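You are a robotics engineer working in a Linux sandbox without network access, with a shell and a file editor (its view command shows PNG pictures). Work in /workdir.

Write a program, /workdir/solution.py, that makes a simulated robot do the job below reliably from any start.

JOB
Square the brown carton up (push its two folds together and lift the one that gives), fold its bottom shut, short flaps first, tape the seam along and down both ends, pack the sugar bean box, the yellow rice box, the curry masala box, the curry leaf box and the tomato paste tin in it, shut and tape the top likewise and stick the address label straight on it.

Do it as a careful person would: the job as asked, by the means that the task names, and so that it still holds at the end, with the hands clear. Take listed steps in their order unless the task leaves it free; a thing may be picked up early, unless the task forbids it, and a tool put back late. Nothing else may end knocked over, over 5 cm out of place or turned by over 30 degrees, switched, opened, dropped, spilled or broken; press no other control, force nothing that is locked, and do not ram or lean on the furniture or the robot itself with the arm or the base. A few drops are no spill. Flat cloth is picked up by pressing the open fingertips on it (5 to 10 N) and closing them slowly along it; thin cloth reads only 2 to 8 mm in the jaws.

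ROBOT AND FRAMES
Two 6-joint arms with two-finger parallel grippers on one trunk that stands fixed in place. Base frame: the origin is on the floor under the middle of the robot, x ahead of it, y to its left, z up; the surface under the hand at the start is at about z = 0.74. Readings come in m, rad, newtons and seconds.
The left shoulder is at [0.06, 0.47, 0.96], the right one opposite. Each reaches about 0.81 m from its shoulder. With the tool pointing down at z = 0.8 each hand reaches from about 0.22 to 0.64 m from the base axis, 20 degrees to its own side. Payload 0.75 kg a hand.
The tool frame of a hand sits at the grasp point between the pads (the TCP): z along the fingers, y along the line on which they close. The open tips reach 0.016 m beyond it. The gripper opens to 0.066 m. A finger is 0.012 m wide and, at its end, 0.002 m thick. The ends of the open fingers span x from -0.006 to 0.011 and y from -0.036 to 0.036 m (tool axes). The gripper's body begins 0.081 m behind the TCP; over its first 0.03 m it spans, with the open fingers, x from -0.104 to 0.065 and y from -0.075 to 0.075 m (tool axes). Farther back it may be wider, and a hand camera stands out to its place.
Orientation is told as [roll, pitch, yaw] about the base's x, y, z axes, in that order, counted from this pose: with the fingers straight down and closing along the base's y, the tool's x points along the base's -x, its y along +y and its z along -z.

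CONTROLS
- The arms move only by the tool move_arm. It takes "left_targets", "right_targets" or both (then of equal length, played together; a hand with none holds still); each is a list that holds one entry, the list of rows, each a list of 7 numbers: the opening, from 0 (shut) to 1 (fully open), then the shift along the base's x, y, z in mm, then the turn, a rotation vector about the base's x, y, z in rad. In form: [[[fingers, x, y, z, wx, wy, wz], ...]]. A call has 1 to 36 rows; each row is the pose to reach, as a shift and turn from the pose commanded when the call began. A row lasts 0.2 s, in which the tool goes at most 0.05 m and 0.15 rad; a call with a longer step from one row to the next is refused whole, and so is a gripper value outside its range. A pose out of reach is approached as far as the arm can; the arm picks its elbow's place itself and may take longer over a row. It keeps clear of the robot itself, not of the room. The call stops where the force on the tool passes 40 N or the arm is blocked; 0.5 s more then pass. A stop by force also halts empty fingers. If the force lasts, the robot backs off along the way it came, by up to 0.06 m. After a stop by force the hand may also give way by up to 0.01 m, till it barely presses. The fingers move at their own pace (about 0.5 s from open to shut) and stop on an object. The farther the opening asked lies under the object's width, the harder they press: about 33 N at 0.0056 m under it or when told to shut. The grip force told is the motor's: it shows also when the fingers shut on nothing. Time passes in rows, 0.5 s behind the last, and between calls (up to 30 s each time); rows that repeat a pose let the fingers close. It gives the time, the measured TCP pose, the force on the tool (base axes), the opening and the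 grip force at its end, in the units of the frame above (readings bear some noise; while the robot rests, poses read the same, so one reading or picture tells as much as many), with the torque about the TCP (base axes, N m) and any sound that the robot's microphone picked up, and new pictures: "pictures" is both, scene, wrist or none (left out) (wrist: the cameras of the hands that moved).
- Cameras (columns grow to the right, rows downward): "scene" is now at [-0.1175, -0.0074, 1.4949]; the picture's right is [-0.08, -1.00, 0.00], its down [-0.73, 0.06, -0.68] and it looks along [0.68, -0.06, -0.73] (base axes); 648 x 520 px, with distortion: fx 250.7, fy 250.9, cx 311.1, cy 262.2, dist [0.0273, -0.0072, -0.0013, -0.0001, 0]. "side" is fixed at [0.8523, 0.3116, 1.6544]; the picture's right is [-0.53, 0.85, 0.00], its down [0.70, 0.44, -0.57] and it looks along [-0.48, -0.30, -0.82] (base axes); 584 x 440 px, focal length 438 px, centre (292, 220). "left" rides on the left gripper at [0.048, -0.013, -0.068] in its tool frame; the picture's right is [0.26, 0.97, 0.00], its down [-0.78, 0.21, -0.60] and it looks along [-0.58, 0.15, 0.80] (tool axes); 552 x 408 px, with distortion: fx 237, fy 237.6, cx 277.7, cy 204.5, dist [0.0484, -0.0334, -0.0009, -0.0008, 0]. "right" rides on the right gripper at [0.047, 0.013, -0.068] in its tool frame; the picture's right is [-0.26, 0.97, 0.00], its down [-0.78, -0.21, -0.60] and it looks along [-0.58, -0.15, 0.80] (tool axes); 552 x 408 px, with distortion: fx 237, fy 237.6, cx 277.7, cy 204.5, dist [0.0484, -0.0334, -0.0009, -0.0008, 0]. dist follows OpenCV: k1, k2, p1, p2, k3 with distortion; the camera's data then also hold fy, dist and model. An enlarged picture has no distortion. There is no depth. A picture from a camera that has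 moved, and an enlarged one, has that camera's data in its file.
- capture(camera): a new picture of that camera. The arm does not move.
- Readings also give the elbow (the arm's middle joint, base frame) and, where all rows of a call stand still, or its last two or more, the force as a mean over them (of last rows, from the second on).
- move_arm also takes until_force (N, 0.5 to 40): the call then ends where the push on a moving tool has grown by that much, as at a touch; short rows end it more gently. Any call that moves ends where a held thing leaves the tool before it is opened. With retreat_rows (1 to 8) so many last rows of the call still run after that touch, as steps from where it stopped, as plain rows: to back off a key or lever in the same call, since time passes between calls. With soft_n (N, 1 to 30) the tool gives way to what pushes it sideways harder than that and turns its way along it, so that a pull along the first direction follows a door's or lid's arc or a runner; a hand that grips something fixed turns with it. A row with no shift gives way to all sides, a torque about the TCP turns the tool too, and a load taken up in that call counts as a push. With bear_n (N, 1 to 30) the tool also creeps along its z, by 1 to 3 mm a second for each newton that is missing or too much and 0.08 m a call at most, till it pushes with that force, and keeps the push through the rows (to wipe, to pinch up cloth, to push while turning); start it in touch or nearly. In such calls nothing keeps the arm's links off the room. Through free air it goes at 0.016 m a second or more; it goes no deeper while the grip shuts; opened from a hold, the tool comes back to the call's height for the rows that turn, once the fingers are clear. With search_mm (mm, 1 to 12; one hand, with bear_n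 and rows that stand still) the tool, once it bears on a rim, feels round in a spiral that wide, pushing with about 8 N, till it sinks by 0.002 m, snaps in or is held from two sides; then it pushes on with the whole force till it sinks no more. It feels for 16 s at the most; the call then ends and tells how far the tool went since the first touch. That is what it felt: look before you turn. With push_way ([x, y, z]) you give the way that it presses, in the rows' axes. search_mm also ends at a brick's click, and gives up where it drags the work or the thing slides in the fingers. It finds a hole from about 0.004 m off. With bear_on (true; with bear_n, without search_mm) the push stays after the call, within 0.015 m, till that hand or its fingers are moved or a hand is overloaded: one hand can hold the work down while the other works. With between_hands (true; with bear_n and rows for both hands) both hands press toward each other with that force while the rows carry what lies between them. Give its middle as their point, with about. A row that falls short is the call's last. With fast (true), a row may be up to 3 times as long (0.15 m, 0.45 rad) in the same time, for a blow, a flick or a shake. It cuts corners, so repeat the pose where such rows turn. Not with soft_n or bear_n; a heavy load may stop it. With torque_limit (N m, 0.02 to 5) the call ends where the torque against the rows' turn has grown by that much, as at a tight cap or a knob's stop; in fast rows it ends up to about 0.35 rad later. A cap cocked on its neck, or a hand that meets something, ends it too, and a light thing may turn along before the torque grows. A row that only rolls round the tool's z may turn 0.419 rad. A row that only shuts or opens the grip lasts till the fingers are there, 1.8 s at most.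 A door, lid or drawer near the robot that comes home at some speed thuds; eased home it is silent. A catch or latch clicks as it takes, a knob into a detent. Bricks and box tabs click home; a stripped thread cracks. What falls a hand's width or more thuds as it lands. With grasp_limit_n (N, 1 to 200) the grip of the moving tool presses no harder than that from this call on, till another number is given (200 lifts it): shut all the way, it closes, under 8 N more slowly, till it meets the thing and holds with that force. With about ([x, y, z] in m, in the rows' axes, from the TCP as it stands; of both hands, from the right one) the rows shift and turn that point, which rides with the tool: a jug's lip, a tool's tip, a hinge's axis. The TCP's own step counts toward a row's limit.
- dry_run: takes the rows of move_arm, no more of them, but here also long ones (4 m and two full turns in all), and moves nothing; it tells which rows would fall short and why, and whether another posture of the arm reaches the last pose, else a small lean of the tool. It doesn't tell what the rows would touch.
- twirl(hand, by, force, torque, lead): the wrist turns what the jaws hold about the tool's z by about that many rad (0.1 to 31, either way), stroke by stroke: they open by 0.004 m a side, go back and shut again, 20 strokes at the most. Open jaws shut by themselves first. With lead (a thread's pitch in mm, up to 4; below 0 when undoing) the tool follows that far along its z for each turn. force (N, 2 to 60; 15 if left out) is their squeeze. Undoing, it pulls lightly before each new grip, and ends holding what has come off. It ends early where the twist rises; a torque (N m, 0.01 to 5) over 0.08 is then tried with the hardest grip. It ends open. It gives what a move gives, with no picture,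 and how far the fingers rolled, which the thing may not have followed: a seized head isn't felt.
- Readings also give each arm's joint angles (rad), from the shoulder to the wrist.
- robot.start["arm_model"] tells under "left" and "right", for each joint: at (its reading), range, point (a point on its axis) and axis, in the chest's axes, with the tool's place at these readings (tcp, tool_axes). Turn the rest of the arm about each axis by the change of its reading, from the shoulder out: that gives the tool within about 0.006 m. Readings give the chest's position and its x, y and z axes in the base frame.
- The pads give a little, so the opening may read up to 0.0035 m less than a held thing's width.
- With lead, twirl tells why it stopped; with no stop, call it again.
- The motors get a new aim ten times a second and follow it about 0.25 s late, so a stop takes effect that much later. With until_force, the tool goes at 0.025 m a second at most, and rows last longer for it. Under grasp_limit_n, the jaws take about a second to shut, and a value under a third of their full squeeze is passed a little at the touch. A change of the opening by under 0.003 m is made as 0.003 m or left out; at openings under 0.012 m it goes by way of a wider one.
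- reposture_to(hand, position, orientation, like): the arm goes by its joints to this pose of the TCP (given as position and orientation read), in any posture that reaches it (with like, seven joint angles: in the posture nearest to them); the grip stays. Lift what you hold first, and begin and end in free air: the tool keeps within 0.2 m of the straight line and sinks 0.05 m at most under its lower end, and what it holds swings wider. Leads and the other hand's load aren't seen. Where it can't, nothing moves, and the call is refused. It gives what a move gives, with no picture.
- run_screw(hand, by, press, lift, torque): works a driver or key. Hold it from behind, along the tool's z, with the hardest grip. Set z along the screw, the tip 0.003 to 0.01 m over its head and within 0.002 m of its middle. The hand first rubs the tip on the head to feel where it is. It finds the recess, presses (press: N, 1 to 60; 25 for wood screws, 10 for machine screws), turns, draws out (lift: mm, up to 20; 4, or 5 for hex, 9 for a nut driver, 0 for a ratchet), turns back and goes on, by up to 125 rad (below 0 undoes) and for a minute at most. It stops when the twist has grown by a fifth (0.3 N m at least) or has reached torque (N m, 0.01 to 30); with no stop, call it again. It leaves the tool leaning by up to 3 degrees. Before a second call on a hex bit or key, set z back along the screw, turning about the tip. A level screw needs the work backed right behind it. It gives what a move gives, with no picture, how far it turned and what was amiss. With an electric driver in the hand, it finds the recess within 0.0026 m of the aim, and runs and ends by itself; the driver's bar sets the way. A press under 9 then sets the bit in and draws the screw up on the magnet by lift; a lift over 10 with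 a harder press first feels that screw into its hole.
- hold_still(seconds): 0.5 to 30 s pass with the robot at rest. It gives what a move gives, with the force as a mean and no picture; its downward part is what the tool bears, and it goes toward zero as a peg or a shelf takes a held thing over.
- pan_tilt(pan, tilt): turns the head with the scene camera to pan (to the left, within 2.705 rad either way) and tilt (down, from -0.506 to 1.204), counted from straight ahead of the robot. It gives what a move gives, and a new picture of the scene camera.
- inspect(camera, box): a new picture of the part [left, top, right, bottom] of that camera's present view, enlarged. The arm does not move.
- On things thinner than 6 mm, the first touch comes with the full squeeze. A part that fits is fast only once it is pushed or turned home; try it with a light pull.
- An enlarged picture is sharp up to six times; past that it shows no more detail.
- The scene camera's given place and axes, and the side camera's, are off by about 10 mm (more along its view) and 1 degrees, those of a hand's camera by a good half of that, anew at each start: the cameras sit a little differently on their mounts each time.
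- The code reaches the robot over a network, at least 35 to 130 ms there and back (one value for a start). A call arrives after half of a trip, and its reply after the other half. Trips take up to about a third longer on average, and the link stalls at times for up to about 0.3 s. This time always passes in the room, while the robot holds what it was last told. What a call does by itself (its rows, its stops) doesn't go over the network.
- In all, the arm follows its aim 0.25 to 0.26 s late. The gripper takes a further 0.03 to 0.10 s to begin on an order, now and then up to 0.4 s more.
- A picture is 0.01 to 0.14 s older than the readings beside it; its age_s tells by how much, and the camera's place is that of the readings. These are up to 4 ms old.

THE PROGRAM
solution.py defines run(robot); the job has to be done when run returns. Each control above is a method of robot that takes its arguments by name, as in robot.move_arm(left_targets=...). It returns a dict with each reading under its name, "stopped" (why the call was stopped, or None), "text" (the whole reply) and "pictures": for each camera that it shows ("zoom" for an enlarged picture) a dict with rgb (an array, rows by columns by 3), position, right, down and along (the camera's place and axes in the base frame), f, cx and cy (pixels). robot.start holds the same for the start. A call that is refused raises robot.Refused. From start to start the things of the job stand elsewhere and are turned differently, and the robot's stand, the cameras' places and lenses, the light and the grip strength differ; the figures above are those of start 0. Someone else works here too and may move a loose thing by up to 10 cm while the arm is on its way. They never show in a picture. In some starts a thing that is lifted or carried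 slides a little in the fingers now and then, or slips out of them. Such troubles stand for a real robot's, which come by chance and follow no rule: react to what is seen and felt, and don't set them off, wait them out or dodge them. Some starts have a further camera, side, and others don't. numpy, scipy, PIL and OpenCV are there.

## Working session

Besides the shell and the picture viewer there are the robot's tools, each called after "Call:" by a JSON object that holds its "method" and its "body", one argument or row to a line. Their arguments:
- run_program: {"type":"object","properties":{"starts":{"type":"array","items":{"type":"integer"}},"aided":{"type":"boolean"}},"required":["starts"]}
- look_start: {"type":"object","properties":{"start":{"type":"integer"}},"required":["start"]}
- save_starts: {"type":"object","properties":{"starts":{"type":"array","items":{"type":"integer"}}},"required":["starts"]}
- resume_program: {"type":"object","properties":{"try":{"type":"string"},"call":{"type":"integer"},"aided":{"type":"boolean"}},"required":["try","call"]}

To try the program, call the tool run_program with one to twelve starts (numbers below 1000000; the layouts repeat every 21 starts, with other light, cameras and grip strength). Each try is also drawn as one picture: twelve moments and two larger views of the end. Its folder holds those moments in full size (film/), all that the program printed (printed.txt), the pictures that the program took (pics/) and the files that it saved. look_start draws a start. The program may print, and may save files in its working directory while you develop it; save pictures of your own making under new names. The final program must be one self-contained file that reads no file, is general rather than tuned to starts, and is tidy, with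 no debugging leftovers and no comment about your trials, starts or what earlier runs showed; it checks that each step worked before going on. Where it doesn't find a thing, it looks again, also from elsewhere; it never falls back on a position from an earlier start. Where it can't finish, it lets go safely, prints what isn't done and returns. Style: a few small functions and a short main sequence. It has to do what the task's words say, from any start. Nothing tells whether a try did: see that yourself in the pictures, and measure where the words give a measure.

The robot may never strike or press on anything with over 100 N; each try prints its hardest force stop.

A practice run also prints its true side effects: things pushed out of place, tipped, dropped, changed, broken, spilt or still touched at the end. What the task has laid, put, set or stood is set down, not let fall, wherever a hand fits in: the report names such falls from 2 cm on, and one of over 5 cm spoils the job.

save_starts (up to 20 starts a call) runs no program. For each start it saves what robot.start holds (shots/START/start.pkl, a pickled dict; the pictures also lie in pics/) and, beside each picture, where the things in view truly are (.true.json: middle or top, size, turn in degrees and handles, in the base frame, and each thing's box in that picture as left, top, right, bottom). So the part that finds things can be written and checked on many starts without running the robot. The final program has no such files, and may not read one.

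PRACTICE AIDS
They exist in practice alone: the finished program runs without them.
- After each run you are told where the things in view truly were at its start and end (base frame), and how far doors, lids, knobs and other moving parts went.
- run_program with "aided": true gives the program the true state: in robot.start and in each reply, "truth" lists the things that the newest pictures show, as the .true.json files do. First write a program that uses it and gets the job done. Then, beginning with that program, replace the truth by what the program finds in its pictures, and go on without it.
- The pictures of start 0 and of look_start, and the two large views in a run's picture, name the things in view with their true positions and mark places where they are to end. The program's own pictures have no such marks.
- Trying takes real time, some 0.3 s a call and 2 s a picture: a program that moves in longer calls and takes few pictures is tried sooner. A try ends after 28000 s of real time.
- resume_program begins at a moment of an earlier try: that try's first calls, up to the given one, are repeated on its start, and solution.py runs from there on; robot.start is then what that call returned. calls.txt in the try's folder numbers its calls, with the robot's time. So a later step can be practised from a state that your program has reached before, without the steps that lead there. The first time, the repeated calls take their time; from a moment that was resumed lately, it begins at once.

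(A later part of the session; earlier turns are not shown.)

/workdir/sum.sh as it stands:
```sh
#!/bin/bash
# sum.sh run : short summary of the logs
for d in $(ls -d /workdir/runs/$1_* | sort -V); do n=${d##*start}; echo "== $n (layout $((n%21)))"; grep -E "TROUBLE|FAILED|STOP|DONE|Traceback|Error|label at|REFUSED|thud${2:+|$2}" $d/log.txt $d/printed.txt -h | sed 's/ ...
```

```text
truly, at the start (base frame, m): brown carton middle [0.344, 0.074, 0.742], turned -91.0 degrees; sugar bean box middle [0.3, 0.341, 0.761], turned -34.0 degrees; brown carton inside top [0.299, 0.075, 0.828], turned -91.0 degrees; yellow rice box middle [0.273, 0.48, 0.761], turned -105.0 degrees; curry masala box middle [0.382, 0.482, 0.755], turned -92.0 degrees; curry leaf box middle [0.431, 0.358, 0.754], turned 75.0 degrees; tomato paste tin middle [0.231, -0.248, 0.759], turned 164.0 degrees; address label middle [0.606, 0.322, 0.815], turned -69.0 degrees; brown carton front bottom flap middle [0.25, 0.076, 0.742], turned to 0.0 degrees (shut 90.0, open 0.0); brown carton left bottom flap middle [0.255, 0.111, 0.749], turned to 0.0 degrees (shut 90.0, open 0.0); brown carton left wall middle [0.345, 0.109, 0.749], turned to 2.0 degrees (shut 90.0, open 0.0); brown carton back bottom flap middle [0.247, -0.094, 0.752], turned to 0.0 degrees (shut 90.0, open 0.0); brown carton back wall middle [0.34, -0.096, 0.752], turned to 178.0 degrees (shut 90.0, open 0.0); brown carton left top flap middle [0.435, 0.107, 0.749], turned to 0.0 degrees (shut 90.0, open 0.0); brown carton front top flap middle [0.438, 0.072, 0.742], turned to 0.0 degrees (shut 90.0, open 0.0); brown carton back top flap middle [0.434, -0.098, 0.752], turned to 0.0 degrees (shut 90.0, open 0.0)
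truly, at the end (base frame, m): brown carton middle [0.364, -0.118, 0.792], turned 158.0 degrees; sugar bean box middle [0.316, -0.013, 0.768], turned -106.0 degrees; brown carton inside top [0.396, -0.037, 0.748], turned 158.0 degrees; yellow rice box middle [0.388, -0.035, 0.764], turned -112.0 degrees; curry masala box middle [0.321, -0.008, 0.804], turned -109.0 degrees; curry leaf box middle [0.396, -0.007, 0.799], turned -112.0 degrees; tomato paste tin middle [0.367, -0.078, 0.804], turned -127.0 degrees; address label middle [0.405, 0.004, 0.845], turned -111.0 degrees; red tape gun middle [0.479, -0.278, 0.769], turned 13.0 degrees; brown carton front top flap middle [0.379, -0.078, 0.843], turned to 90.1 degrees (shut 90.0, open 0.0); label feeder middle [0.63, 0.331, 0.777], turned -69.0 degrees; brown carton left top flap middle [0.465, -0.066, 0.839], turned to 90.0 degrees (shut 90.0, open 0.0)
truly, parts that move: brown carton front bottom flap turns from 90 (shut) to 0 (open) degrees: 0 at the start, -0.4 to 90.3 on the way, 90 at the end; brown carton left bottom flap turns from 90 (shut) to 0 (open) degrees: 0 at the start, -3 to 147.7 on the way, 89.7 at the end; brown carton left wall turns from 90 (shut) to 0 (open) degrees: 2 at the start, 2 to 95.9 on the way, 87.9 at the end; brown carton back bottom flap turns from 90 (shut) to 0 (open) degrees: 0 at the start, -1.1 to 90.3 on the way, 90 at the end; brown carton back wall turns from 90 (shut) to 0 (open) degrees: 178 at the start, 45 to 178 on the way, 92.1 at the end; brown carton left top flap turns from 90 (shut) to 0 (open) degrees: 0 at the start, 0 to 146.4 on the way, 90 at the end; brown carton front top flap turns from 90 (shut) to 0 (open) degrees: 0 at the start, -62.8 to 90.3 on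 the way, 90.1 at the end; brown carton back top flap turns from 90 (shut) to 0 (open) degrees: 0 at the start, -62.5 to 90.3 on the way, 90.3 at the end

start 89: the program ran to its end; ended at 954 s after 564 calls; force stops 2, the hardest at 40 N; side effects: none; picture: runs/092_start89/film.png
truly, at the start (base frame, m): brown carton middle [0.451, 0.085, 0.742], turned -81.0 degrees; sugar bean box middle [0.434, 0.272, 0.761], turned -175.0 degrees; brown carton inside top [0.407, 0.078, 0.828], turned -81.0 degrees; yellow rice box middle [0.271, 0.239, 0.761], turned -56.0 degrees; curry masala box middle [0.317, 0.415, 0.755], turned 169.0 degrees; curry leaf box middle [0.436, 0.432, 0.754], turned 42.0 degrees; tomato paste tin middle [0.244, -0.338, 0.759], turned -107.0 degrees; address label middle [0.675, 0.171, 0.815], turned -126.0 degrees; brown carton back bottom flap middle [0.384, -0.097, 0.752], turned to 0.0 degrees (shut 90.0, open 0.0); brown carton front bottom flap middle [0.358, 0.071, 0.742], turned to 0.0 degrees (shut 90.0, open 0.0); brown carton left bottom flap middle [0.357, 0.106, 0.749], turned to 0.0 degrees (shut 90.0, open 0.0); brown carton back wall middle [0.477, -0.083, 0.752], turned to 178.0 degrees (shut 90.0, open 0.0); brown carton left wall middle [0.446, 0.12, 0.749], turned to 2.0 degrees (shut 90.0, open 0.0); brown carton left top flap middle [0.535, 0.133, 0.749], turned to 0.0 degrees (shut 90.0, open 0.0); brown carton back top flap middle [0.569, -0.069, 0.752], turned to 0.0 degrees (shut 90.0, open 0.0); brown carton front top flap middle [0.544, 0.099, 0.742], turned to 0.0 degrees (shut 90.0, open 0.0)
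truly, at the end (base frame, m): brown carton middle [0.361, -0.111, 0.792], turned 157.0 degrees; sugar bean box middle [0.325, -0.004, 0.768], turned -111.0 degrees; brown carton inside top [0.394, -0.031, 0.748], turned 157.0 degrees; yellow rice box middle [0.393, -0.044, 0.764], turned -112.0 degrees; curry masala box middle [0.32, -0.005, 0.804], turned 69.0 degrees; curry leaf box middle [0.394, -0.008, 0.799], turned -112.0 degrees; tomato paste tin middle [0.367, -0.072, 0.804], turned -40.0 degrees; address label middle [0.403, 0.01, 0.845], turned -112.0 degrees; red tape gun middle [0.427, -0.395, 0.769], turned 23.0 degrees; brown carton front top flap middle [0.378, -0.071, 0.843], turned to 90.1 degrees (shut 90.0, open 0.0); brown carton left top flap middle [0.464, -0.062, 0.839], turned to 90.0 degrees (shut 90.0, open 0.0)
truly, parts that move: brown carton back bottom flap turns from 90 (shut) to 0 (open) degrees: 0 at the start, -1.4 to 90.3 on the way, 90 at the end; brown carton front bottom flap turns from 90 (shut) to 0 (open) degrees: 0 at the start, -1.5 to 90.3 on the way, 90 at the end; brown carton left bottom flap turns from 90 (shut) to 0 (open) degrees: 0 at the start, -0.1 to 138.5 on the way, 89.7 at the end; brown carton back wall turns from 90 (shut) to 0 (open) degrees: 178 at the start, 45 to 178 on the way, 92.2 at the end; brown carton left wall turns from 90 (shut) to 0 (open) degrees: 2 at the start, 2 to 135 on the way, 87.8 at the end; brown carton left top flap turns from 90 (shut) to 0 (open) degrees: 0 at the start, 0 to 148.5 on the way, 90 at the end; brown carton back top flap turns from 90 (shut) to 0 (open) degrees: 0 at the start, -61.2 to 90.3 on the way, 90.3 at the end; brown carton front top flap turns from 90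 (shut) to 0 (open) degrees: 0 at the start, -63.9 to 90.3 on the way, 90.1 at the end

start 90: the program ran to its end; ended at 1017 s after 573 calls; force stops 0; side effects: none; picture: runs/092_start90/film.png
truly, at the start (base frame, m): brown carton middle [0.37, -0.054, 0.742], turned -84.0 degrees; sugar bean box middle [0.46, 0.331, 0.761], turned -103.0 degrees; brown carton inside top [0.325, -0.058, 0.828], turned -84.0 degrees; yellow rice box middle [0.296, 0.207, 0.761], turned -29.0 degrees; curry masala box middle [0.44, 0.176, 0.755], turned 24.0 degrees; curry leaf box middle [0.283, 0.305, 0.754], turned -5.0 degrees; tomato paste tin middle [0.26, -0.394, 0.759], turned -61.0 degrees; address label middle [0.645, 0.067, 0.815], turned -51.0 degrees; brown carton front bottom flap middle [0.276, -0.063, 0.742], turned to 0.0 degrees (shut 90.0, open 0.0); brown carton back wall middle [0.386, -0.223, 0.752], turned to 178.0 degrees (shut 90.0, open 0.0); brown carton back bottom flap middle [0.293, -0.232, 0.752], turned to 0.0 degrees (shut 90.0, open 0.0); brown carton left bottom flap middle [0.277, -0.028, 0.749], turned to 0.0 degrees (shut 90.0, open 0.0); brown carton left wall middle [0.366, -0.019, 0.749], turned to 2.0 degrees (shut 90.0, open 0.0); brown carton front top flap middle [0.463, -0.045, 0.742], turned to 0.0 degrees (shut 90.0, open 0.0); brown carton back top flap middle [0.479, -0.214, 0.752], turned to 0.0 degrees (shut 90.0, open 0.0); brown carton left top flap middle [0.456, -0.01, 0.749], turned to 0.0 degrees (shut 90.0, open 0.0)
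truly, at the end (base frame, m): brown carton middle [0.354, -0.119, 0.792], turned 153.0 degrees; sugar bean box middle [0.322, -0.019, 0.771], turned -114.0 degrees; brown carton inside top [0.394, -0.04, 0.751], turned 153.0 degrees; yellow rice box middle [0.394, -0.054, 0.769], turned -117.0 degrees; curry masala box middle [0.324, -0.014, 0.807], turned 64.0 degrees; curry leaf box middle [0.403, -0.021, 0.805], turned 63.0 degrees; tomato paste tin middle [0.367, -0.087, 0.806], turned -2.0 degrees; address label middle [0.407, -0.004, 0.85], turned -115.0 degrees; red tape gun middle [0.496, -0.446, 0.769], turned 35.0 degrees; brown carton front top flap middle [0.373, -0.082, 0.845], turned to 89.7 degrees (shut 90.0, open 0.0); brown carton left top flap middle [0.462, -0.078, 0.838], turned to 95.3 degrees (shut 90.0, open 0.0); brown carton left wall middle [0.501, -0.095, 0.796], turned to 89.0 degrees (shut 90.0, open 0.0)
truly, parts that move: brown carton front bottom flap turns from 90 (shut) to 0 (open) degrees: 0 at the start, -1 to 90.3 on the way, 87.8 at the end; brown carton back wall turns from 90 (shut) to 0 (open) degrees: 178 at the start, 45 to 178 on the way, 91 at the end; brown carton back bottom flap turns from 90 (shut) to 0 (open) degrees: 0 at the start, -1.5 to 90.4 on the way, 87.8 at the end; brown carton left bottom flap turns from 90 (shut) to 0 (open) degrees: 0 at the start, -1.8 to 145 on the way, 89.6 at the end; brown carton left wall turns from 90 (shut) to 0 (open) degrees: 2 at the start, 2 to 135 on the way, 89 at the end; brown carton front top flap turns from 90 (shut) to 0 (open) degrees: 0 at the start, -64.7 to 90.5 on the way, 89.7 at the end; brown carton back top flap turns from 90 (shut) to 0 (open) degrees: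 0 at the start, -65.2 to 90.4 on the way, 90.3 at the end; brown carton left top flap turns from 90 (shut) to 0 (open) degrees: 0 at the start, 0 to 157.4 on the way, 95.3 at the end

start 92: the program ran to its end; ended at 1242 s after 695 calls; force stops 0; side effects: none; picture: runs/092_start92/film.png
truly, at the start (base frame, m): brown carton middle [0.389, 0.07, 0.742], turned -80.0 degrees; sugar bean box middle [0.267, 0.268, 0.761], turned 173.0 degrees; brown carton inside top [0.345, 0.062, 0.828], turned -80.0 degrees; yellow rice box middle [0.32, 0.43, 0.761], turned 132.0 degrees; curry masala box middle [0.472, 0.276, 0.755], turned 118.0 degrees; curry leaf box middle [0.504, 0.394, 0.754], turned 63.0 degrees; tomato paste tin middle [0.271, -0.285, 0.759], turned -90.0 degrees; address label middle [0.591, 0.3, 0.815], turned -90.0 degrees; brown carton front bottom flap middle [0.296, 0.053, 0.742], turned to 0.0 degrees (shut 90.0, open 0.0); brown carton left bottom flap middle [0.294, 0.089, 0.749], turned to 0.0 degrees (shut 90.0, open 0.0); brown carton left wall middle [0.382, 0.104, 0.749], turned to 2.0 degrees (shut 90.0, open 0.0); brown carton back wall middle [0.419, -0.097, 0.752], turned to 178.0 degrees (shut 90.0, open 0.0); brown carton back bottom flap middle [0.326, -0.114, 0.752], turned to 0.0 degrees (shut 90.0, open 0.0); brown carton front top flap middle [0.481, 0.086, 0.742], turned to 0.0 degrees (shut 90.0, open 0.0); brown carton left top flap middle [0.471, 0.12, 0.749], turned to 0.0 degrees (shut 90.0, open 0.0); brown carton back top flap middle [0.511, -0.081, 0.752], turned to 0.0 degrees (shut 90.0, open 0.0)
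truly, at the end (base frame, m): brown carton middle [0.365, -0.108, 0.792], turned 159.0 degrees; sugar bean box middle [0.32, -0.001, 0.768], turned 73.0 degrees; brown carton inside top [0.396, -0.027, 0.748], turned 159.0 degrees; yellow rice box middle [0.39, -0.031, 0.764], turned 69.0 degrees; curry masala box middle [0.317, -0.002, 0.804], turned 75.0 degrees; curry leaf box middle [0.393, -0.001, 0.799], turned -111.0 degrees; tomato paste tin middle [0.369, -0.069, 0.804], turned -18.0 degrees; address label middle [0.405, 0.012, 0.845], turned -111.0 degrees; red tape gun middle [0.421, -0.33, 0.769], turned 8.0 degrees; brown carton front top flap middle [0.38, -0.068, 0.843], turned to 89.7 degrees (shut 90.0, open 0.0); label feeder middle [0.617, 0.3, 0.777], turned -90.0 degrees; brown carton left top flap middle [0.466, -0.056, 0.839], turned to 90.0 degrees (shut 90.0, open 0.0)
truly, parts that move: brown carton front bottom flap turns from 90 (shut) to 0 (open) degrees: 0 at the start, -1.1 to 90.3 on the way, 90 at the end; brown carton left bottom flap turns from 90 (shut) to 0 (open) degrees: 0 at the start, -2 to 151.2 on the way, 89.7 at the end; brown carton left wall turns from 90 (shut) to 0 (open) degrees: 2 at the start, 2 to 135 on the way, 87.8 at the end; brown carton back wall turns from 90 (shut) to 0 (open) degrees: 178 at the start, 45 to 178 on the way, 92.2 at the end; brown carton back bottom flap turns from 90 (shut) to 0 (open) degrees: 0 at the start, -1.5 to 90.3 on the way, 90 at the end; brown carton front top flap turns from 90 (shut) to 0 (open) degrees: 0 at the start, -65.2 to 90.3 on the way, 89.7 at the end; brown carton left top flap turns from 90 (shut) to 0 (open) degrees: 0 at the start, 0 to 146.1 on the way, 90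 at the end; brown carton back top flap turns from 90 (shut) to 0 (open) degrees: 0 at the start, -60.3 to 90.3 on the way, 90.3 at the end

start 93: the program ran to its end; ended at 786 s after 456 calls; force stops 1, the hardest at 40 N; side effects: pk carton left top is still touched; pk carton right top is still touched; picture: runs/092_start93/film.png
truly, at the start (base frame, m): brown carton middle [0.499, 0.017, 0.742], turned -96.0 degrees; sugar bean box middle [0.403, 0.212, 0.761], turned 164.0 degrees; brown carton inside top [0.455, 0.022, 0.828], turned -96.0 degrees; yellow rice box middle [0.307, 0.378, 0.761], turned 59.0 degrees; curry masala box middle [0.444, 0.353, 0.755], turned -50.0 degrees; curry leaf box middle [0.578, 0.324, 0.754], turned 99.0 degrees; tomato paste tin middle [0.314, -0.283, 0.759], turned -123.0 degrees; address label middle [0.688, 0.211, 0.815], turned -108.0 degrees; brown carton back bottom flap middle [0.387, -0.141, 0.752], turned to 0.0 degrees (shut 90.0, open 0.0); brown carton front bottom flap middle [0.406, 0.028, 0.742], turned to 0.0 degrees (shut 90.0, open 0.0); brown carton back wall middle [0.481, -0.151, 0.752], turned to 178.0 degrees (shut 90.0, open 0.0); brown carton left bottom flap middle [0.414, 0.062, 0.749], turned to 0.0 degrees (shut 90.0, open 0.0); brown carton left wall middle [0.503, 0.052, 0.749], turned to 2.0 degrees (shut 90.0, open 0.0); brown carton back top flap middle [0.574, -0.162, 0.752], turned to 0.0 degrees (shut 90.0, open 0.0); red tape gun middle [0.425, -0.352, 0.769], turned 12.0 degrees; brown carton front top flap middle [0.593, 0.007, 0.742], turned to 0.0 degrees (shut 90.0, open 0.0)
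truly, at the end (base frame, m): brown carton middle [0.353, -0.103, 0.792], turned 160.0 degrees; sugar bean box middle [0.306, 0.01, 0.768], turned 69.0 degrees; brown carton inside top [0.382, -0.021, 0.748], turned 160.0 degrees; yellow rice box middle [0.38, -0.023, 0.764], turned 70.0 degrees; curry masala box middle [0.308, 0.005, 0.804], turned -109.0 degrees; curry leaf box middle [0.382, 0.008, 0.799], turned -109.0 degrees; tomato paste tin middle [0.356, -0.064, 0.804], turned -53.0 degrees; address label middle [0.688, 0.211, 0.815], turned -108.0 degrees; brown carton left top flap middle [0.454, -0.048, 0.838], turned to 91.4 degrees (shut 90.0, open 0.0); brown carton right top flap middle [0.305, 0.008, 0.828], turned to 105.0 degrees (shut 90.0, open 0.0); brown carton right wall middle [0.266, 0.021, 0.792], turned to 88.7 degrees (shut 90.0, open 0.0); brown carton left wall middle [0.495, -0.062, 0.792], turned to 88.7 degrees (shut 90.0, open 0.0); brown carton right bottom flap middle [0.307, 0.007, 0.745], turned to 89.7 degrees (shut 90.0, open 0.0); brown carton back wall middle [0.408, 0.062, 0.792], turned to 91.3 degrees (shut 90.0, open 0.0); brown carton left bottom flap middle [0.454, -0.048, 0.745], turned to 89.7 degrees (shut 90.0, open 0.0); brown carton back top flap middle [0.416, 0.084, 0.879], turned to -33.7 degrees (shut 90.0, open 0.0)
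truly, parts that move: brown carton back bottom flap turns from 90 (shut) to 0 (open) degrees: 0 at the start, -1.5 to 90.4 on the way, 90 at the end; brown carton front bottom flap turns from 90 (shut) to 0 (open) degrees: 0 at the start, -1.4 to 90.3 on the way, 90 at the end; brown carton back wall turns from 90 (shut) to 0 (open) degrees: 178 at the start, 45 to 178 on the way, 91.3 at the end; brown carton left bottom flap turns from 90 (shut) to 0 (open) degrees: 0 at the start, -0.7 to 142.4 on the way, 89.7 at the end; brown carton left wall turns from 90 (shut) to 0 (open) degrees: 2 at the start, 2 to 135 on the way, 88.7 at the end; brown carton back top flap turns from 90 (shut) to 0 (open) degrees: 0 at the start, -63 to 1.4 on the way, -33.7 at the end; brown carton front top flap turns from 90 (shut) to 0 (open) degrees: 0 at the start, -64.1 to 2.2 on the way, -35.4 at the end; brown carton right bottom flap turns from 90 (shut) to 0 (open) degrees: -0 at the start, -1 to 154.8 on the way, 89.7 at the end
FAILED shutting the top stopped in row 13 (right hand): the arm was blocked; the commanded pose is now the measured one

start 94: the program ran to its end; ended at 1066 s after 613 calls; force stops 0; side effects: none; picture: runs/092_start94/film.png
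truly, at the start (base frame, m): brown carton middle [0.336, 0.034, 0.742], turned -99.0 degrees; sugar bean box middle [0.259, 0.241, 0.761], turned 100.0 degrees; brown carton inside top [0.292, 0.041, 0.828], turned -99.0 degrees; yellow rice box middle [0.412, 0.359, 0.761], turned 23.0 degrees; curry masala box middle [0.549, 0.122, 0.755], turned -90.0 degrees; curry leaf box middle [0.425, 0.263, 0.754], turned 8.0 degrees; tomato paste tin middle [0.266, -0.374, 0.759], turned -97.0 degrees; address label middle [0.546, 0.312, 0.815], turned -83.0 degrees; label feeder middle [0.572, 0.315, 0.777], turned -83.0 degrees; brown carton back wall middle [0.309, -0.133, 0.752], turned to 178.0 degrees (shut 90.0, open 0.0); brown carton back bottom flap middle [0.216, -0.118, 0.752], turned to 0.0 degrees (shut 90.0, open 0.0); brown carton right wall middle [0.303, -0.168, 0.745], turned to 2.0 degrees (shut 90.0, open 0.0); brown carton right bottom flap middle [0.214, -0.154, 0.745], turned to -0.0 degrees (shut 90.0, open 0.0); brown carton front bottom flap middle [0.243, 0.049, 0.742], turned to 0.0 degrees (shut 90.0, open 0.0); brown carton left wall middle [0.341, 0.069, 0.749], turned to 2.0 degrees (shut 90.0, open 0.0); brown carton back top flap middle [0.401, -0.148, 0.752], turned to 0.0 degrees (shut 90.0, open 0.0)
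truly, at the end (base frame, m): brown carton middle [0.364, -0.113, 0.792], turned 158.0 degrees; sugar bean box middle [0.321, -0.005, 0.768], turned 74.0 degrees; brown carton inside top [0.396, -0.033, 0.748], turned 158.0 degrees; yellow rice box middle [0.393, -0.029, 0.764], turned 68.0 degrees; curry masala box middle [0.325, -0.01, 0.804], turned -112.0 degrees; curry leaf box middle [0.399, -0.005, 0.799], turned -111.0 degrees; tomato paste tin middle [0.366, -0.082, 0.804], turned -28.0 degrees; address label middle [0.405, 0.011, 0.845], turned -111.0 degrees; red tape gun middle [0.449, -0.356, 0.769], turned 19.0 degrees; label feeder middle [0.572, 0.315, 0.777], turned -83.0 degrees; brown carton front top flap middle [0.38, -0.073, 0.843], turned to 90.1 degrees (shut 90.0, open 0.0); brown carton left top flap middle [0.465, -0.062, 0.839], turned to 90.0 degrees (shut 90.0, open 0.0)
truly, parts that move: brown carton back wall turns from 90 (shut) to 0 (open) degrees: 178 at the start, 45 to 178 on the way, 92.1 at the end; brown carton back bottom flap turns from 90 (shut) to 0 (open) degrees: 0 at the start, -1.4 to 90.4 on the way, 90 at the end; brown carton right wall turns from 90 (shut) to 0 (open) degrees: 2 at the start, 2 to 135 on the way, 87.9 at the end; brown carton right bottom flap turns from 90 (shut) to 0 (open) degrees: -0 at the start, -1.6 to 156 on the way, 89.7 at the end; brown carton front bottom flap turns from 90 (shut) to 0 (open) degrees: 0 at the start, -1.5 to 90.3 on the way, 90 at the end; brown carton left wall turns from 90 (shut) to 0 (open) degrees: 2 at the start, 2 to 94.7 on the way, 87.9 at the end; brown carton back top flap turns from 90 (shut) to 0 (open) degrees: 0 at the start, -61.6 to 90.3 on the way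, 90.3 at the end; brown carton left bottom flap turns from 90 (shut) to 0 (open) degrees: 0 at the start, -0.6 to 145.2 on the way, 89.7 at the end

start 95: the program ran to its end; ended at 982 s after 540 calls; force stops 0; side effects: none; picture: runs/092_start95/film.png
truly, at the start (base frame, m): brown carton middle [0.376, 0.075, 0.742], turned -90.0 degrees; sugar bean box middle [0.261, 0.299, 0.761], turned -174.0 degrees; brown carton inside top [0.331, 0.075, 0.828], turned -90.0 degrees; yellow rice box middle [0.339, 0.416, 0.761], turned -121.0 degrees; curry masala box middle [0.463, 0.358, 0.755], turned 91.0 degrees; curry leaf box middle [0.564, 0.127, 0.754], turned -107.0 degrees; tomato paste tin middle [0.271, -0.285, 0.759], turned -90.0 degrees; address label middle [0.591, 0.3, 0.815], turned -90.0 degrees; brown carton back bottom flap middle [0.282, -0.095, 0.752], turned to 0.0 degrees (shut 90.0, open 0.0); brown carton back wall middle [0.376, -0.095, 0.752], turned to 178.0 degrees (shut 90.0, open 0.0); brown carton front bottom flap middle [0.282, 0.075, 0.742], turned to 0.0 degrees (shut 90.0, open 0.0); brown carton left bottom flap middle [0.286, 0.11, 0.749], turned to 0.0 degrees (shut 90.0, open 0.0); brown carton right bottom flap middle [0.286, -0.13, 0.745], turned to -0.0 degrees (shut 90.0, open 0.0); brown carton left wall middle [0.376, 0.11, 0.749], turned to 2.0 degrees (shut 90.0, open 0.0); brown carton right wall middle [0.376, -0.13, 0.745], turned to 2.0 degrees (shut 90.0, open 0.0); brown carton left top flap middle [0.466, 0.11, 0.749], turned to 0.0 degrees (shut 90.0, open 0.0)
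truly, at the end (base frame, m): brown carton middle [0.359, -0.111, 0.792], turned 159.0 degrees; sugar bean box middle [0.319, -0.005, 0.768], turned -109.0 degrees; brown carton inside top [0.391, -0.03, 0.748], turned 159.0 degrees; yellow rice box middle [0.391, -0.031, 0.764], turned -111.0 degrees; curry masala box middle [0.317, -0.005, 0.804], turned 71.0 degrees; curry leaf box middle [0.387, -0.002, 0.799], turned 69.0 degrees; tomato paste tin middle [0.362, -0.072, 0.804], turned -24.0 degrees; address label middle [0.399, 0.013, 0.845], turned -111.0 degrees; red tape gun middle [0.428, -0.336, 0.769], turned 7.0 degrees; brown carton front top flap middle [0.375, -0.07, 0.843], turned to 90.1 degrees (shut 90.0, open 0.0); label feeder middle [0.617, 0.3, 0.777], turned -90.0 degrees; brown carton left top flap middle [0.461, -0.059, 0.839], turned to 90.0 degrees (shut 90.0, open 0.0)
truly, parts that move: brown carton back bottom flap turns from 90 (shut) to 0 (open) degrees: 0 at the start, -1.3 to 90.3 on the way, 90 at the end; brown carton back wall turns from 90 (shut) to 0 (open) degrees: 178 at the start, 45 to 178 on the way, 92.1 at the end; brown carton front bottom flap turns from 90 (shut) to 0 (open) degrees: 0 at the start, -0.7 to 90.1 on the way, 90 at the end; brown carton left bottom flap turns from 90 (shut) to 0 (open) degrees: 0 at the start, -2 to 145.1 on the way, 89.7 at the end; brown carton right bottom flap turns from 90 (shut) to 0 (open) degrees: -0 at the start, -0.7 to 153.3 on the way, 89.7 at the end; brown carton left wall turns from 90 (shut) to 0 (open) degrees: 2 at the start, 2 to 95.1 on the way, 87.9 at the end; brown carton right wall turns from 90 (shut) to 0 (open) degrees: 2 at the start, 2 to 135 on the way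, 87.9 at the end; brown carton left top flap turns from 90 (shut) to 0 (open) degrees: 0 at the start, 0 to 146.1 on the way, 90 at the end

start 96: the program ran to its end; ended at 1056 s after 574 calls; force stops 0; side effects: none; picture: runs/092_start96/film.png
truly, at the start (base frame, m): brown carton middle [0.384, 0.025, 0.742], turned -75.0 degrees; sugar bean box middle [0.33, 0.243, 0.761], turned -27.0 degrees; brown carton inside top [0.341, 0.014, 0.828], turned -75.0 degrees; yellow rice box middle [0.536, 0.292, 0.761], turned 116.0 degrees; curry masala box middle [0.584, 0.138, 0.755], turned 106.0 degrees; curry leaf box middle [0.411, 0.381, 0.754], turned 128.0 degrees; tomato paste tin middle [0.317, -0.329, 0.759], turned -52.0 degrees; address label middle [0.648, 0.272, 0.815], turned -79.0 degrees; brown carton left bottom flap middle [0.288, 0.036, 0.749], turned to 0.0 degrees (shut 90.0, open 0.0); brown carton front bottom flap middle [0.293, 0.001, 0.742], turned to 0.0 degrees (shut 90.0, open 0.0); brown carton left wall middle [0.375, 0.059, 0.749], turned to 2.0 degrees (shut 90.0, open 0.0); brown carton left top flap middle [0.461, 0.082, 0.749], turned to 0.0 degrees (shut 90.0, open 0.0); brown carton back bottom flap middle [0.337, -0.163, 0.752], turned to 0.0 degrees (shut 90.0, open 0.0); brown carton back wall middle [0.428, -0.139, 0.752], turned to 178.0 degrees (shut 90.0, open 0.0); brown carton right bottom flap middle [0.35, -0.196, 0.745], turned to -0.0 degrees (shut 90.0, open 0.0); brown carton front top flap middle [0.474, 0.049, 0.742], turned to 0.0 degrees (shut 90.0, open 0.0)
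truly, at the end (base frame, m): brown carton middle [0.352, -0.111, 0.792], turned 159.0 degrees; sugar bean box middle [0.316, -0.004, 0.768], turned -108.0 degrees; brown carton inside top [0.383, -0.03, 0.748], turned 159.0 degrees; yellow rice box middle [0.383, -0.042, 0.766], turned 70.0 degrees; curry masala box middle [0.308, -0.005, 0.804], turned 68.0 degrees; curry leaf box middle [0.381, 0.0, 0.8], turned -109.0 degrees; tomato paste tin middle [0.354, -0.073, 0.805], turned 16.0 degrees; address label middle [0.389, 0.011, 0.845], turned -111.0 degrees; red tape gun middle [0.445, -0.382, 0.769], turned 20.0 degrees; brown carton front top flap middle [0.367, -0.071, 0.843], turned to 90.1 degrees (shut 90.0, open 0.0); brown carton left top flap middle [0.453, -0.059, 0.837], turned to 93.1 degrees (shut 90.0, open 0.0)
truly, parts that move: brown carton left bottom flap turns from 90 (shut) to 0 (open) degrees: 0 at the start, -2.1 to 146.9 on the way, 89.7 at the end; brown carton front bottom flap turns from 90 (shut) to 0 (open) degrees: 0 at the start, -1.5 to 90.3 on the way, 90 at the end; brown carton left wall turns from 90 (shut) to 0 (open) degrees: 2 at the start, 2 to 93.9 on the way, 87.8 at the end; brown carton left top flap turns from 90 (shut) to 0 (open) degrees: 0 at the start, 0 to 153.9 on the way, 93.1 at the end; brown carton back bottom flap turns from 90 (shut) to 0 (open) degrees: 0 at the start, -1.4 to 90.4 on the way, 90 at the end; brown carton back wall turns from 90 (shut) to 0 (open) degrees: 178 at the start, 45 to 178 on the way, 92.2 at the end; brown carton right bottom flap turns from 90 (shut) to 0 (open) degrees: -0 at the start, -1.4 to 157.3 on the way, 89.7 at the end; brown carton front top flap turns from 90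 (shut) to 0 (open) degrees: 0 at the start, -64.4 to 90.4 on the way, 90.1 at the end

start 97: the program ran to its end; ended at 1024 s after 610 calls; force stops 1, the hardest at 45 N; side effects: none; picture: runs/092_start97/film.png
truly, at the start (base frame, m): brown carton middle [0.379, -0.044, 0.742], turned -91.0 degrees; sugar bean box middle [0.49, 0.284, 0.761], turned 83.0 degrees; brown carton inside top [0.335, -0.043, 0.828], turned -91.0 degrees; yellow rice box middle [0.336, 0.194, 0.761], turned 5.0 degrees; curry masala box middle [0.58, 0.117, 0.755], turned 121.0 degrees; curry leaf box middle [0.6, -0.086, 0.754], turned 79.0 degrees; tomato paste tin middle [0.289, -0.435, 0.759], turned 74.0 degrees; address label middle [0.697, 0.195, 0.815], turned -67.0 degrees; brown carton back wall middle [0.377, -0.214, 0.752], turned to 178.0 degrees (shut 90.0, open 0.0); brown carton back top flap middle [0.47, -0.215, 0.752], turned to 0.0 degrees (shut 90.0, open 0.0); brown carton back bottom flap middle [0.283, -0.212, 0.752], turned to 0.0 degrees (shut 90.0, open 0.0); brown carton left wall middle [0.38, -0.009, 0.749], turned to 2.0 degrees (shut 90.0, open 0.0); brown carton front top flap middle [0.473, -0.045, 0.742], turned to 0.0 degrees (shut 90.0, open 0.0); brown carton left top flap middle [0.47, -0.01, 0.749], turned to 0.0 degrees (shut 90.0, open 0.0); brown carton front bottom flap middle [0.285, -0.042, 0.742], turned to 0.0 degrees (shut 90.0, open 0.0); brown carton left bottom flap middle [0.29, -0.007, 0.749], turned to 0.0 degrees (shut 90.0, open 0.0)
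truly, at the end (base frame, m): brown carton middle [0.355, -0.116, 0.792], turned 158.0 degrees; sugar bean box middle [0.317, -0.013, 0.768], turned 69.0 degrees; brown carton inside top [0.388, -0.035, 0.748], turned 158.0 degrees; yellow rice box middle [0.387, -0.042, 0.764], turned 67.0 degrees; curry masala box middle [0.312, -0.017, 0.804], turned 70.0 degrees; curry leaf box middle [0.39, -0.009, 0.799], turned 69.0 degrees; tomato paste tin middle [0.361, -0.075, 0.804], turned 142.0 degrees; address label middle [0.398, 0.007, 0.845], turned -112.0 degrees; red tape gun middle [0.503, -0.408, 0.769], turned 26.0 degrees; brown carton front top flap middle [0.372, -0.076, 0.843], turned to 90.1 degrees (shut 90.0, open 0.0); brown carton left top flap middle [0.458, -0.065, 0.839], turned to 90.0 degrees (shut 90.0, open 0.0)
truly, parts that move: brown carton back wall turns from 90 (shut) to 0 (open) degrees: 178 at the start, 45 to 178 on the way, 92.2 at the end; brown carton back top flap turns from 90 (shut) to 0 (open) degrees: 0 at the start, -62 to 90.3 on the way, 90.3 at the end; brown carton back bottom flap turns from 90 (shut) to 0 (open) degrees: 0 at the start, -1.5 to 90.3 on the way, 90 at the end; brown carton left wall turns from 90 (shut) to 0 (open) degrees: 2 at the start, 2 to 135 on the way, 87.8 at the end; brown carton front top flap turns from 90 (shut) to 0 (open) degrees: 0 at the start, -63.2 to 90.3 on the way, 90.1 at the end; brown carton left top flap turns from 90 (shut) to 0 (open) degrees: 0 at the start, 0 to 146.8 on the way, 90 at the end; brown carton front bottom flap turns from 90 (shut) to 0 (open) degrees: 0 at the start, -1 to 90.3 on the way, 90 at the end; brown carton left bottom flap turns from 90 (shut) to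 0 (open) degrees: 0 at the start, -2 to 152.7 on the way, 89.7 at the end
```

```bash
cd /workdir && ./sum.sh 092 '' 14
```

```text
== 88 (layout 4)
[104] TROUBLE the fingers slid over the folds attempt:1210 push_folds:1160
[151] TROUBLE the carton did not open attempt:1211 raise_fold:1191
[380] REFUSED reposture_to it found no way there; nothing moved
[488] TROUBLE there is no room to put the curry masala box in put_in:2011
[562]  STOP stopped in row 13 (right hand): the arm was blocked
[562] TROUBLE stopped in row 13 (right hand): the arm was blocked fold_top:1400 release:1319
label at (array([0.0009, 0.0416]), np.float64(0.1)) 1.0
DONE
== 89 (layout 5)
[240]  STOP stopped in row 3 (right hand): the force on the tool passed its limit at 40 N 
[342] TROUBLE the curry masala box was not where it had been seen put_in:2006 pick:1945
[508]  STOP stopped in row 3 (right hand): the force on the tool passed its limit at 40 N 
[510] REFUSED reposture_to it found no way there; nothing moved
label at (array([0.0009, 0.0409]), np.float64(-0.1)) 1.0
DONE
== 90 (layout 6)
[185]  STOP stopped in row 5 (right hand): the held thing left the tool
[185] TROUBLE stopped in row 5 (right hand): the held thing left the tool take:1542 shift:391
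[380] TROUBLE the curry leaf box was not where it had been seen put_in:2006 pick:1945
label at (array([-0.0021,  0.0414]), np.float64(0.5)) 1.0
DONE
== 91 (layout 7)
[190] REFUSED reposture_to it found no way there; nothing moved
[431]  STOP stopped in row 13 (right hand): the force on the tool passed its limit at 40 N 
[431] TROUBLE stopped in row 13 (right hand): the force on the tool passed its limit at 40 N 
label at (array([0.0008, 0.0436]), np.float64(0.2)) 1.0
DONE
== 92 (layout 8)
[248]  STOP stopped in row 19 (right hand): the held thing left the tool
[248]  text: ['heard: thud']
[260] TROUBLE the tape does not run down both ends tape_shut:1705 check_tape:1683
[425] TROUBLE the sugar bean box was not where it had been seen put_in:2006 pick:1945
[574]  STOP stopped in row 5 (right hand): the held thing left the tool
[574] TROUBLE stopped in row 5 (right hand): the held thing left the tool take:1542 shift:391
label at (array([0.0004, 0.0399]), np.float64(0.2)) 1.0
DONE
== 93 (layout 9)
[431]  STOP stopped in row 13 (right hand): the force on the tool passed its limit at 40 N 
[431] TROUBLE stopped in row 13 (right hand): the force on the tool passed its limit at 40 N 
[455]  STOP stopped in row 13 (right hand): the arm was blocked
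[455] TROUBLE stopped in row 13 (right hand): the arm was blocked fold_top:1400 release:1319
FAILED shutting the top stopped in row 13 (right hand): the arm was blocked
FAILED shutting the top stopped in row 13 (right hand): the arm was blocked
== 94 (layout 10)
[81] REFUSED reposture_to it found no way there; nothing moved
[314] REFUSED reposture_to it found no way there; nothing moved
label at (array([0.0007, 0.0439]), np.float64(0.2)) 1.0
DONE
== 95 (layout 11)
label at (array([0.0003, 0.0426]), np.float64(-0.1)) 1.0
DONE
== 96 (layout 12)
label at (array([0.0027, 0.0402]), np.float64(0.3)) 1.0
DONE
== 97 (layout 13)
[105]  STOP stopped in row 4 (left hand): the force on the tool passed its limit at 45 N 
[105] TROUBLE stopped in row 4 (left hand): the force on the tool passed its limit at 45 N 
[367] TROUBLE the yellow rice box was not where it had been seen put_in:2006 pick:1945
label at (array([0.0001, 0.0421]), np.float64(-0.3)) 1.0
DONE
== 100 (layout 16)
label at (array([0.0019, 0.0408]), np.float64(0.1)) 1.0
DONE
== 101 (layout 17)
label at (array([-0.0007,  0.0418]), np.float64(-0.1)) 1.0
DONE
```

```bash
cd /workdir && grep -h -A1 '^still' runs/092_*/log.txt | cut -c1-140 | grep -v '^--' | head -60
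```

```text
still flat 0.0003 0.97
[134] down l p[0.394 0.156 0.768] dp[-2 -1 -1] dR[-0.1  0.2 -0.2] f[ 0 -2  2] w0.0 q[0.7 0.6 1.7 0.1 0.8 2.3]
still flat 0.0001 1.0
[146] down l p[0.419 0.217 0.755] dp[ 1 -2  2] dR[-0.3 -0.2 -0.1] f[ 4 -2 13] w0.0 q[0.5 0.6 1.8 0.4 0.7 1.6]
still [-5.4  1.9 -0.5] 0.47
[237]  fbf=89 ftf=2 kbf=90 kw=92 lbf=91 ltf=-0 lw=88 rbf=92 ([0.353, -0.144, 0.876], -22.0, 90)
still [ 0.3  1.  -0.3] 0.69
[516]  fbf=90 ftf=90 kbf=90 ktf=90 kw=92 rbf=90 rtf=90 rw=88 ([0.352, -0.116, 0.792], 158.0, 90)
still flat 0.0 0.99
[98] down l p[0.323 0.218 0.755] dp[ 0 -2  1] dR[-0.2 -0.3 -0.2] f[ 0  0 12] w0.0 q[0.6 0.4 2.2 0.6 0.4 1.7]
still [-1.3  0.9 -0. ] 0.41
[188]  fbf=89 ftf=2 kbf=90 kw=92 lbf=90 ltf=0 lw=88 rbf=92 ([0.357, -0.14, 0.876], -22.0, 90)
still [-1.6 -2.3 -0.4] 0.76
[475]  fbf=90 ftf=90 kbf=90 ktf=90 kw=92 rbf=90 rtf=90 rw=88 ([0.362, -0.117, 0.792], 158.0, 90)
still flat 0.0002 0.98
[86] down l p[0.272 0.104 0.755] dp[-1 -2  1] dR[-0.1  0.  -0.3] f[ 0  2 18] w0.0 q[1.  0.5 2.  0.2 0.3 2.8]
still flat 0.0001 0.99
[139] down l p[0.277 0.117 0.755] dp[ 0 -2  1] dR[-0.4 -0.3 -0.3] f[ 0  1 16] w0.0 q[1.  0.5 2.1 0.2 0.3 2.6]
still flat 0.0002 0.99
[186] down l p[0.279 0.124 0.755] dp[-1 -3  1] dR[-0.3 -0.3 -0.5] f[-2  0 18] w0.0 q[1.  0.5 2.1 0.3 0.3 2.6]
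still [ 0.4 -1.5 -0.3] 0.53
[276]  fbf=89 ftf=2 kbf=90 kw=92 lbf=92 ltf=-0 lw=88 rbf=90 ([0.358, -0.14, 0.876], -20.0, 90)
still [-1.  -0.3 -0.2] 0.79
[609]  fbf=90 ftf=90 kbf=90 ktf=90 kw=92 rbf=90 rtf=90 rw=88 ([0.347, -0.11, 0.792], 159.0, 90)
still flat 0.0001 0.99
[79] down l p[0.395 0.164 0.766] dp[-3  0 -3] dR[ 0.1  0.3 -0.1] f[ 3 -3  6] w0.0 q[0.7 0.6 1.7 0.  0.8 2.4]
still flat 0.0 1.0
[92] down l p[0.431 0.194 0.756] dp[ 0 -3  2] dR[-0.4 -0.2 -0.3] f[ 0  0 14] w0.0 q[0.5 0.6 1.7 0.4 0.7 1.7]
still [-3.5  1.9 -0.6] 0.37
[182]  fbf=89 ftf=2 kbf=90 kw=92 lbf=90 ltf=-0 lw=88 rbf=94 ([0.35, -0.139, 0.876], -22.0, 90)
still [-1.9  0.3 -0.6] 0.8
[448]  fbf=90 ftf=89 kbf=90 ktf=90 kw=92 ltf=90 rtf=90 rw=88 ([0.359, -0.111, 0.792], 157.0, 90)
still flat 0.0001 0.99
[83] down l p[0.335 0.085 0.756] dp[ 0 -3  3] dR[-0.  -0.  -0.1] f[ 1  0 15] w0.0 q[0.9 0.6 1.8 0.3 0.5 2.3]
still [-0.4 -1.3 -0.1] 0.5
[174]  fbf=90 ftf=2 kbf=90 kw=92 lbf=91 ltf=-0 lw=88 rbf=95 ([0.354, -0.151, 0.876], -20.0, 90)
still [2.4 3.4 0.3] 0.76
[459]  fbf=87 ftf=84 kbf=87 ktf=90 kw=91 ltf=95 rtf=90 rw=89 ([0.362, -0.113, 0.792], 157.0, 87)
still flat 0.0003 0.97
[85] down l p[0.339 0.114 0.768] dp[-2  1 -1] dR[ 0.3 -0.1 -0.1] f[ 1 -2  2] w0.0 q[0.9 0.6 1.7 0.  0.8 2.2]
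still flat 0.0001 0.99
[97] down l p[0.352 0.187 0.755] dp[-1 -1  1] dR[ 0.1  0.2 -0.2] f[ 0  0 15] w0.0 q[0.7 0.5 2.  0.5 0.5 1.8]
still [-2.3  0.3 -0.2] 0.48
[187]  fbf=89 ftf=2 kbf=90 kw=92 lbf=90 ltf=0 lw=88 rbf=91 ([0.357, -0.137, 0.876], -21.0, 90)
still [-0.4  0.5  0.1] 0.82
[478]  fbf=90 ftf=90 kbf=90 ktf=90 kw=92 ltf=90 rtf=90 rw=88 ([0.356, -0.108, 0.792], 159.0, 90)
still flat 0.0005 0.97
[82] down l p[0.337 0.146 0.767] dp[-2  1 -2] dR[ 0.6  0.3 -0. ] f[ 3 -2  9] w0.0 q[0.9 0.6 1.8 0.  0.7 2.6]
still flat 0.0001 0.99
[94] down l p[0.37  0.234 0.756] dp[ 0 -2  2] dR[-0.1 -0.1 -0.3] f[ 0  0 18] w0.0 q[0.5 0.5 2.1 0.5 0.5 1.6]
still [ 0.  -0.7  0.2] 0.52
[186]  fbf=89 ftf=2 kbf=90 kw=92 lbf=91 ltf=0 lw=88 rbf=92 ([0.353, -0.142, 0.876], -20.0, 90)
still [-1.5 -3.6  0.1] 0.52
[280]  fbf=90 ftf=4 kbf=90 kw=92 lbf=91 ltf=0 lw=88 rbf=92 ([0.352, -0.147, 0.876], -20.0, 90)
still [-0.2  1.  -0. ] 0.83
[563]  fbf=90 ftf=89 kbf=90 ktf=90 kw=92 rbf=90 rtf=90 rw=88 ([0.364, -0.109, 0.792], 159.0, 90)
still flat 0.0004 0.95
[101] slack left 0.027
still flat 0.0001 1.0
[116] down l p[0.483 0.214 0.757] dp[ 2 -2  3] dR[-0.4 -0.4 -0. ] f[ 3 -1 14] w0.0 q[0.4 0.7 1.5 0.4 0.8 1.6]
```

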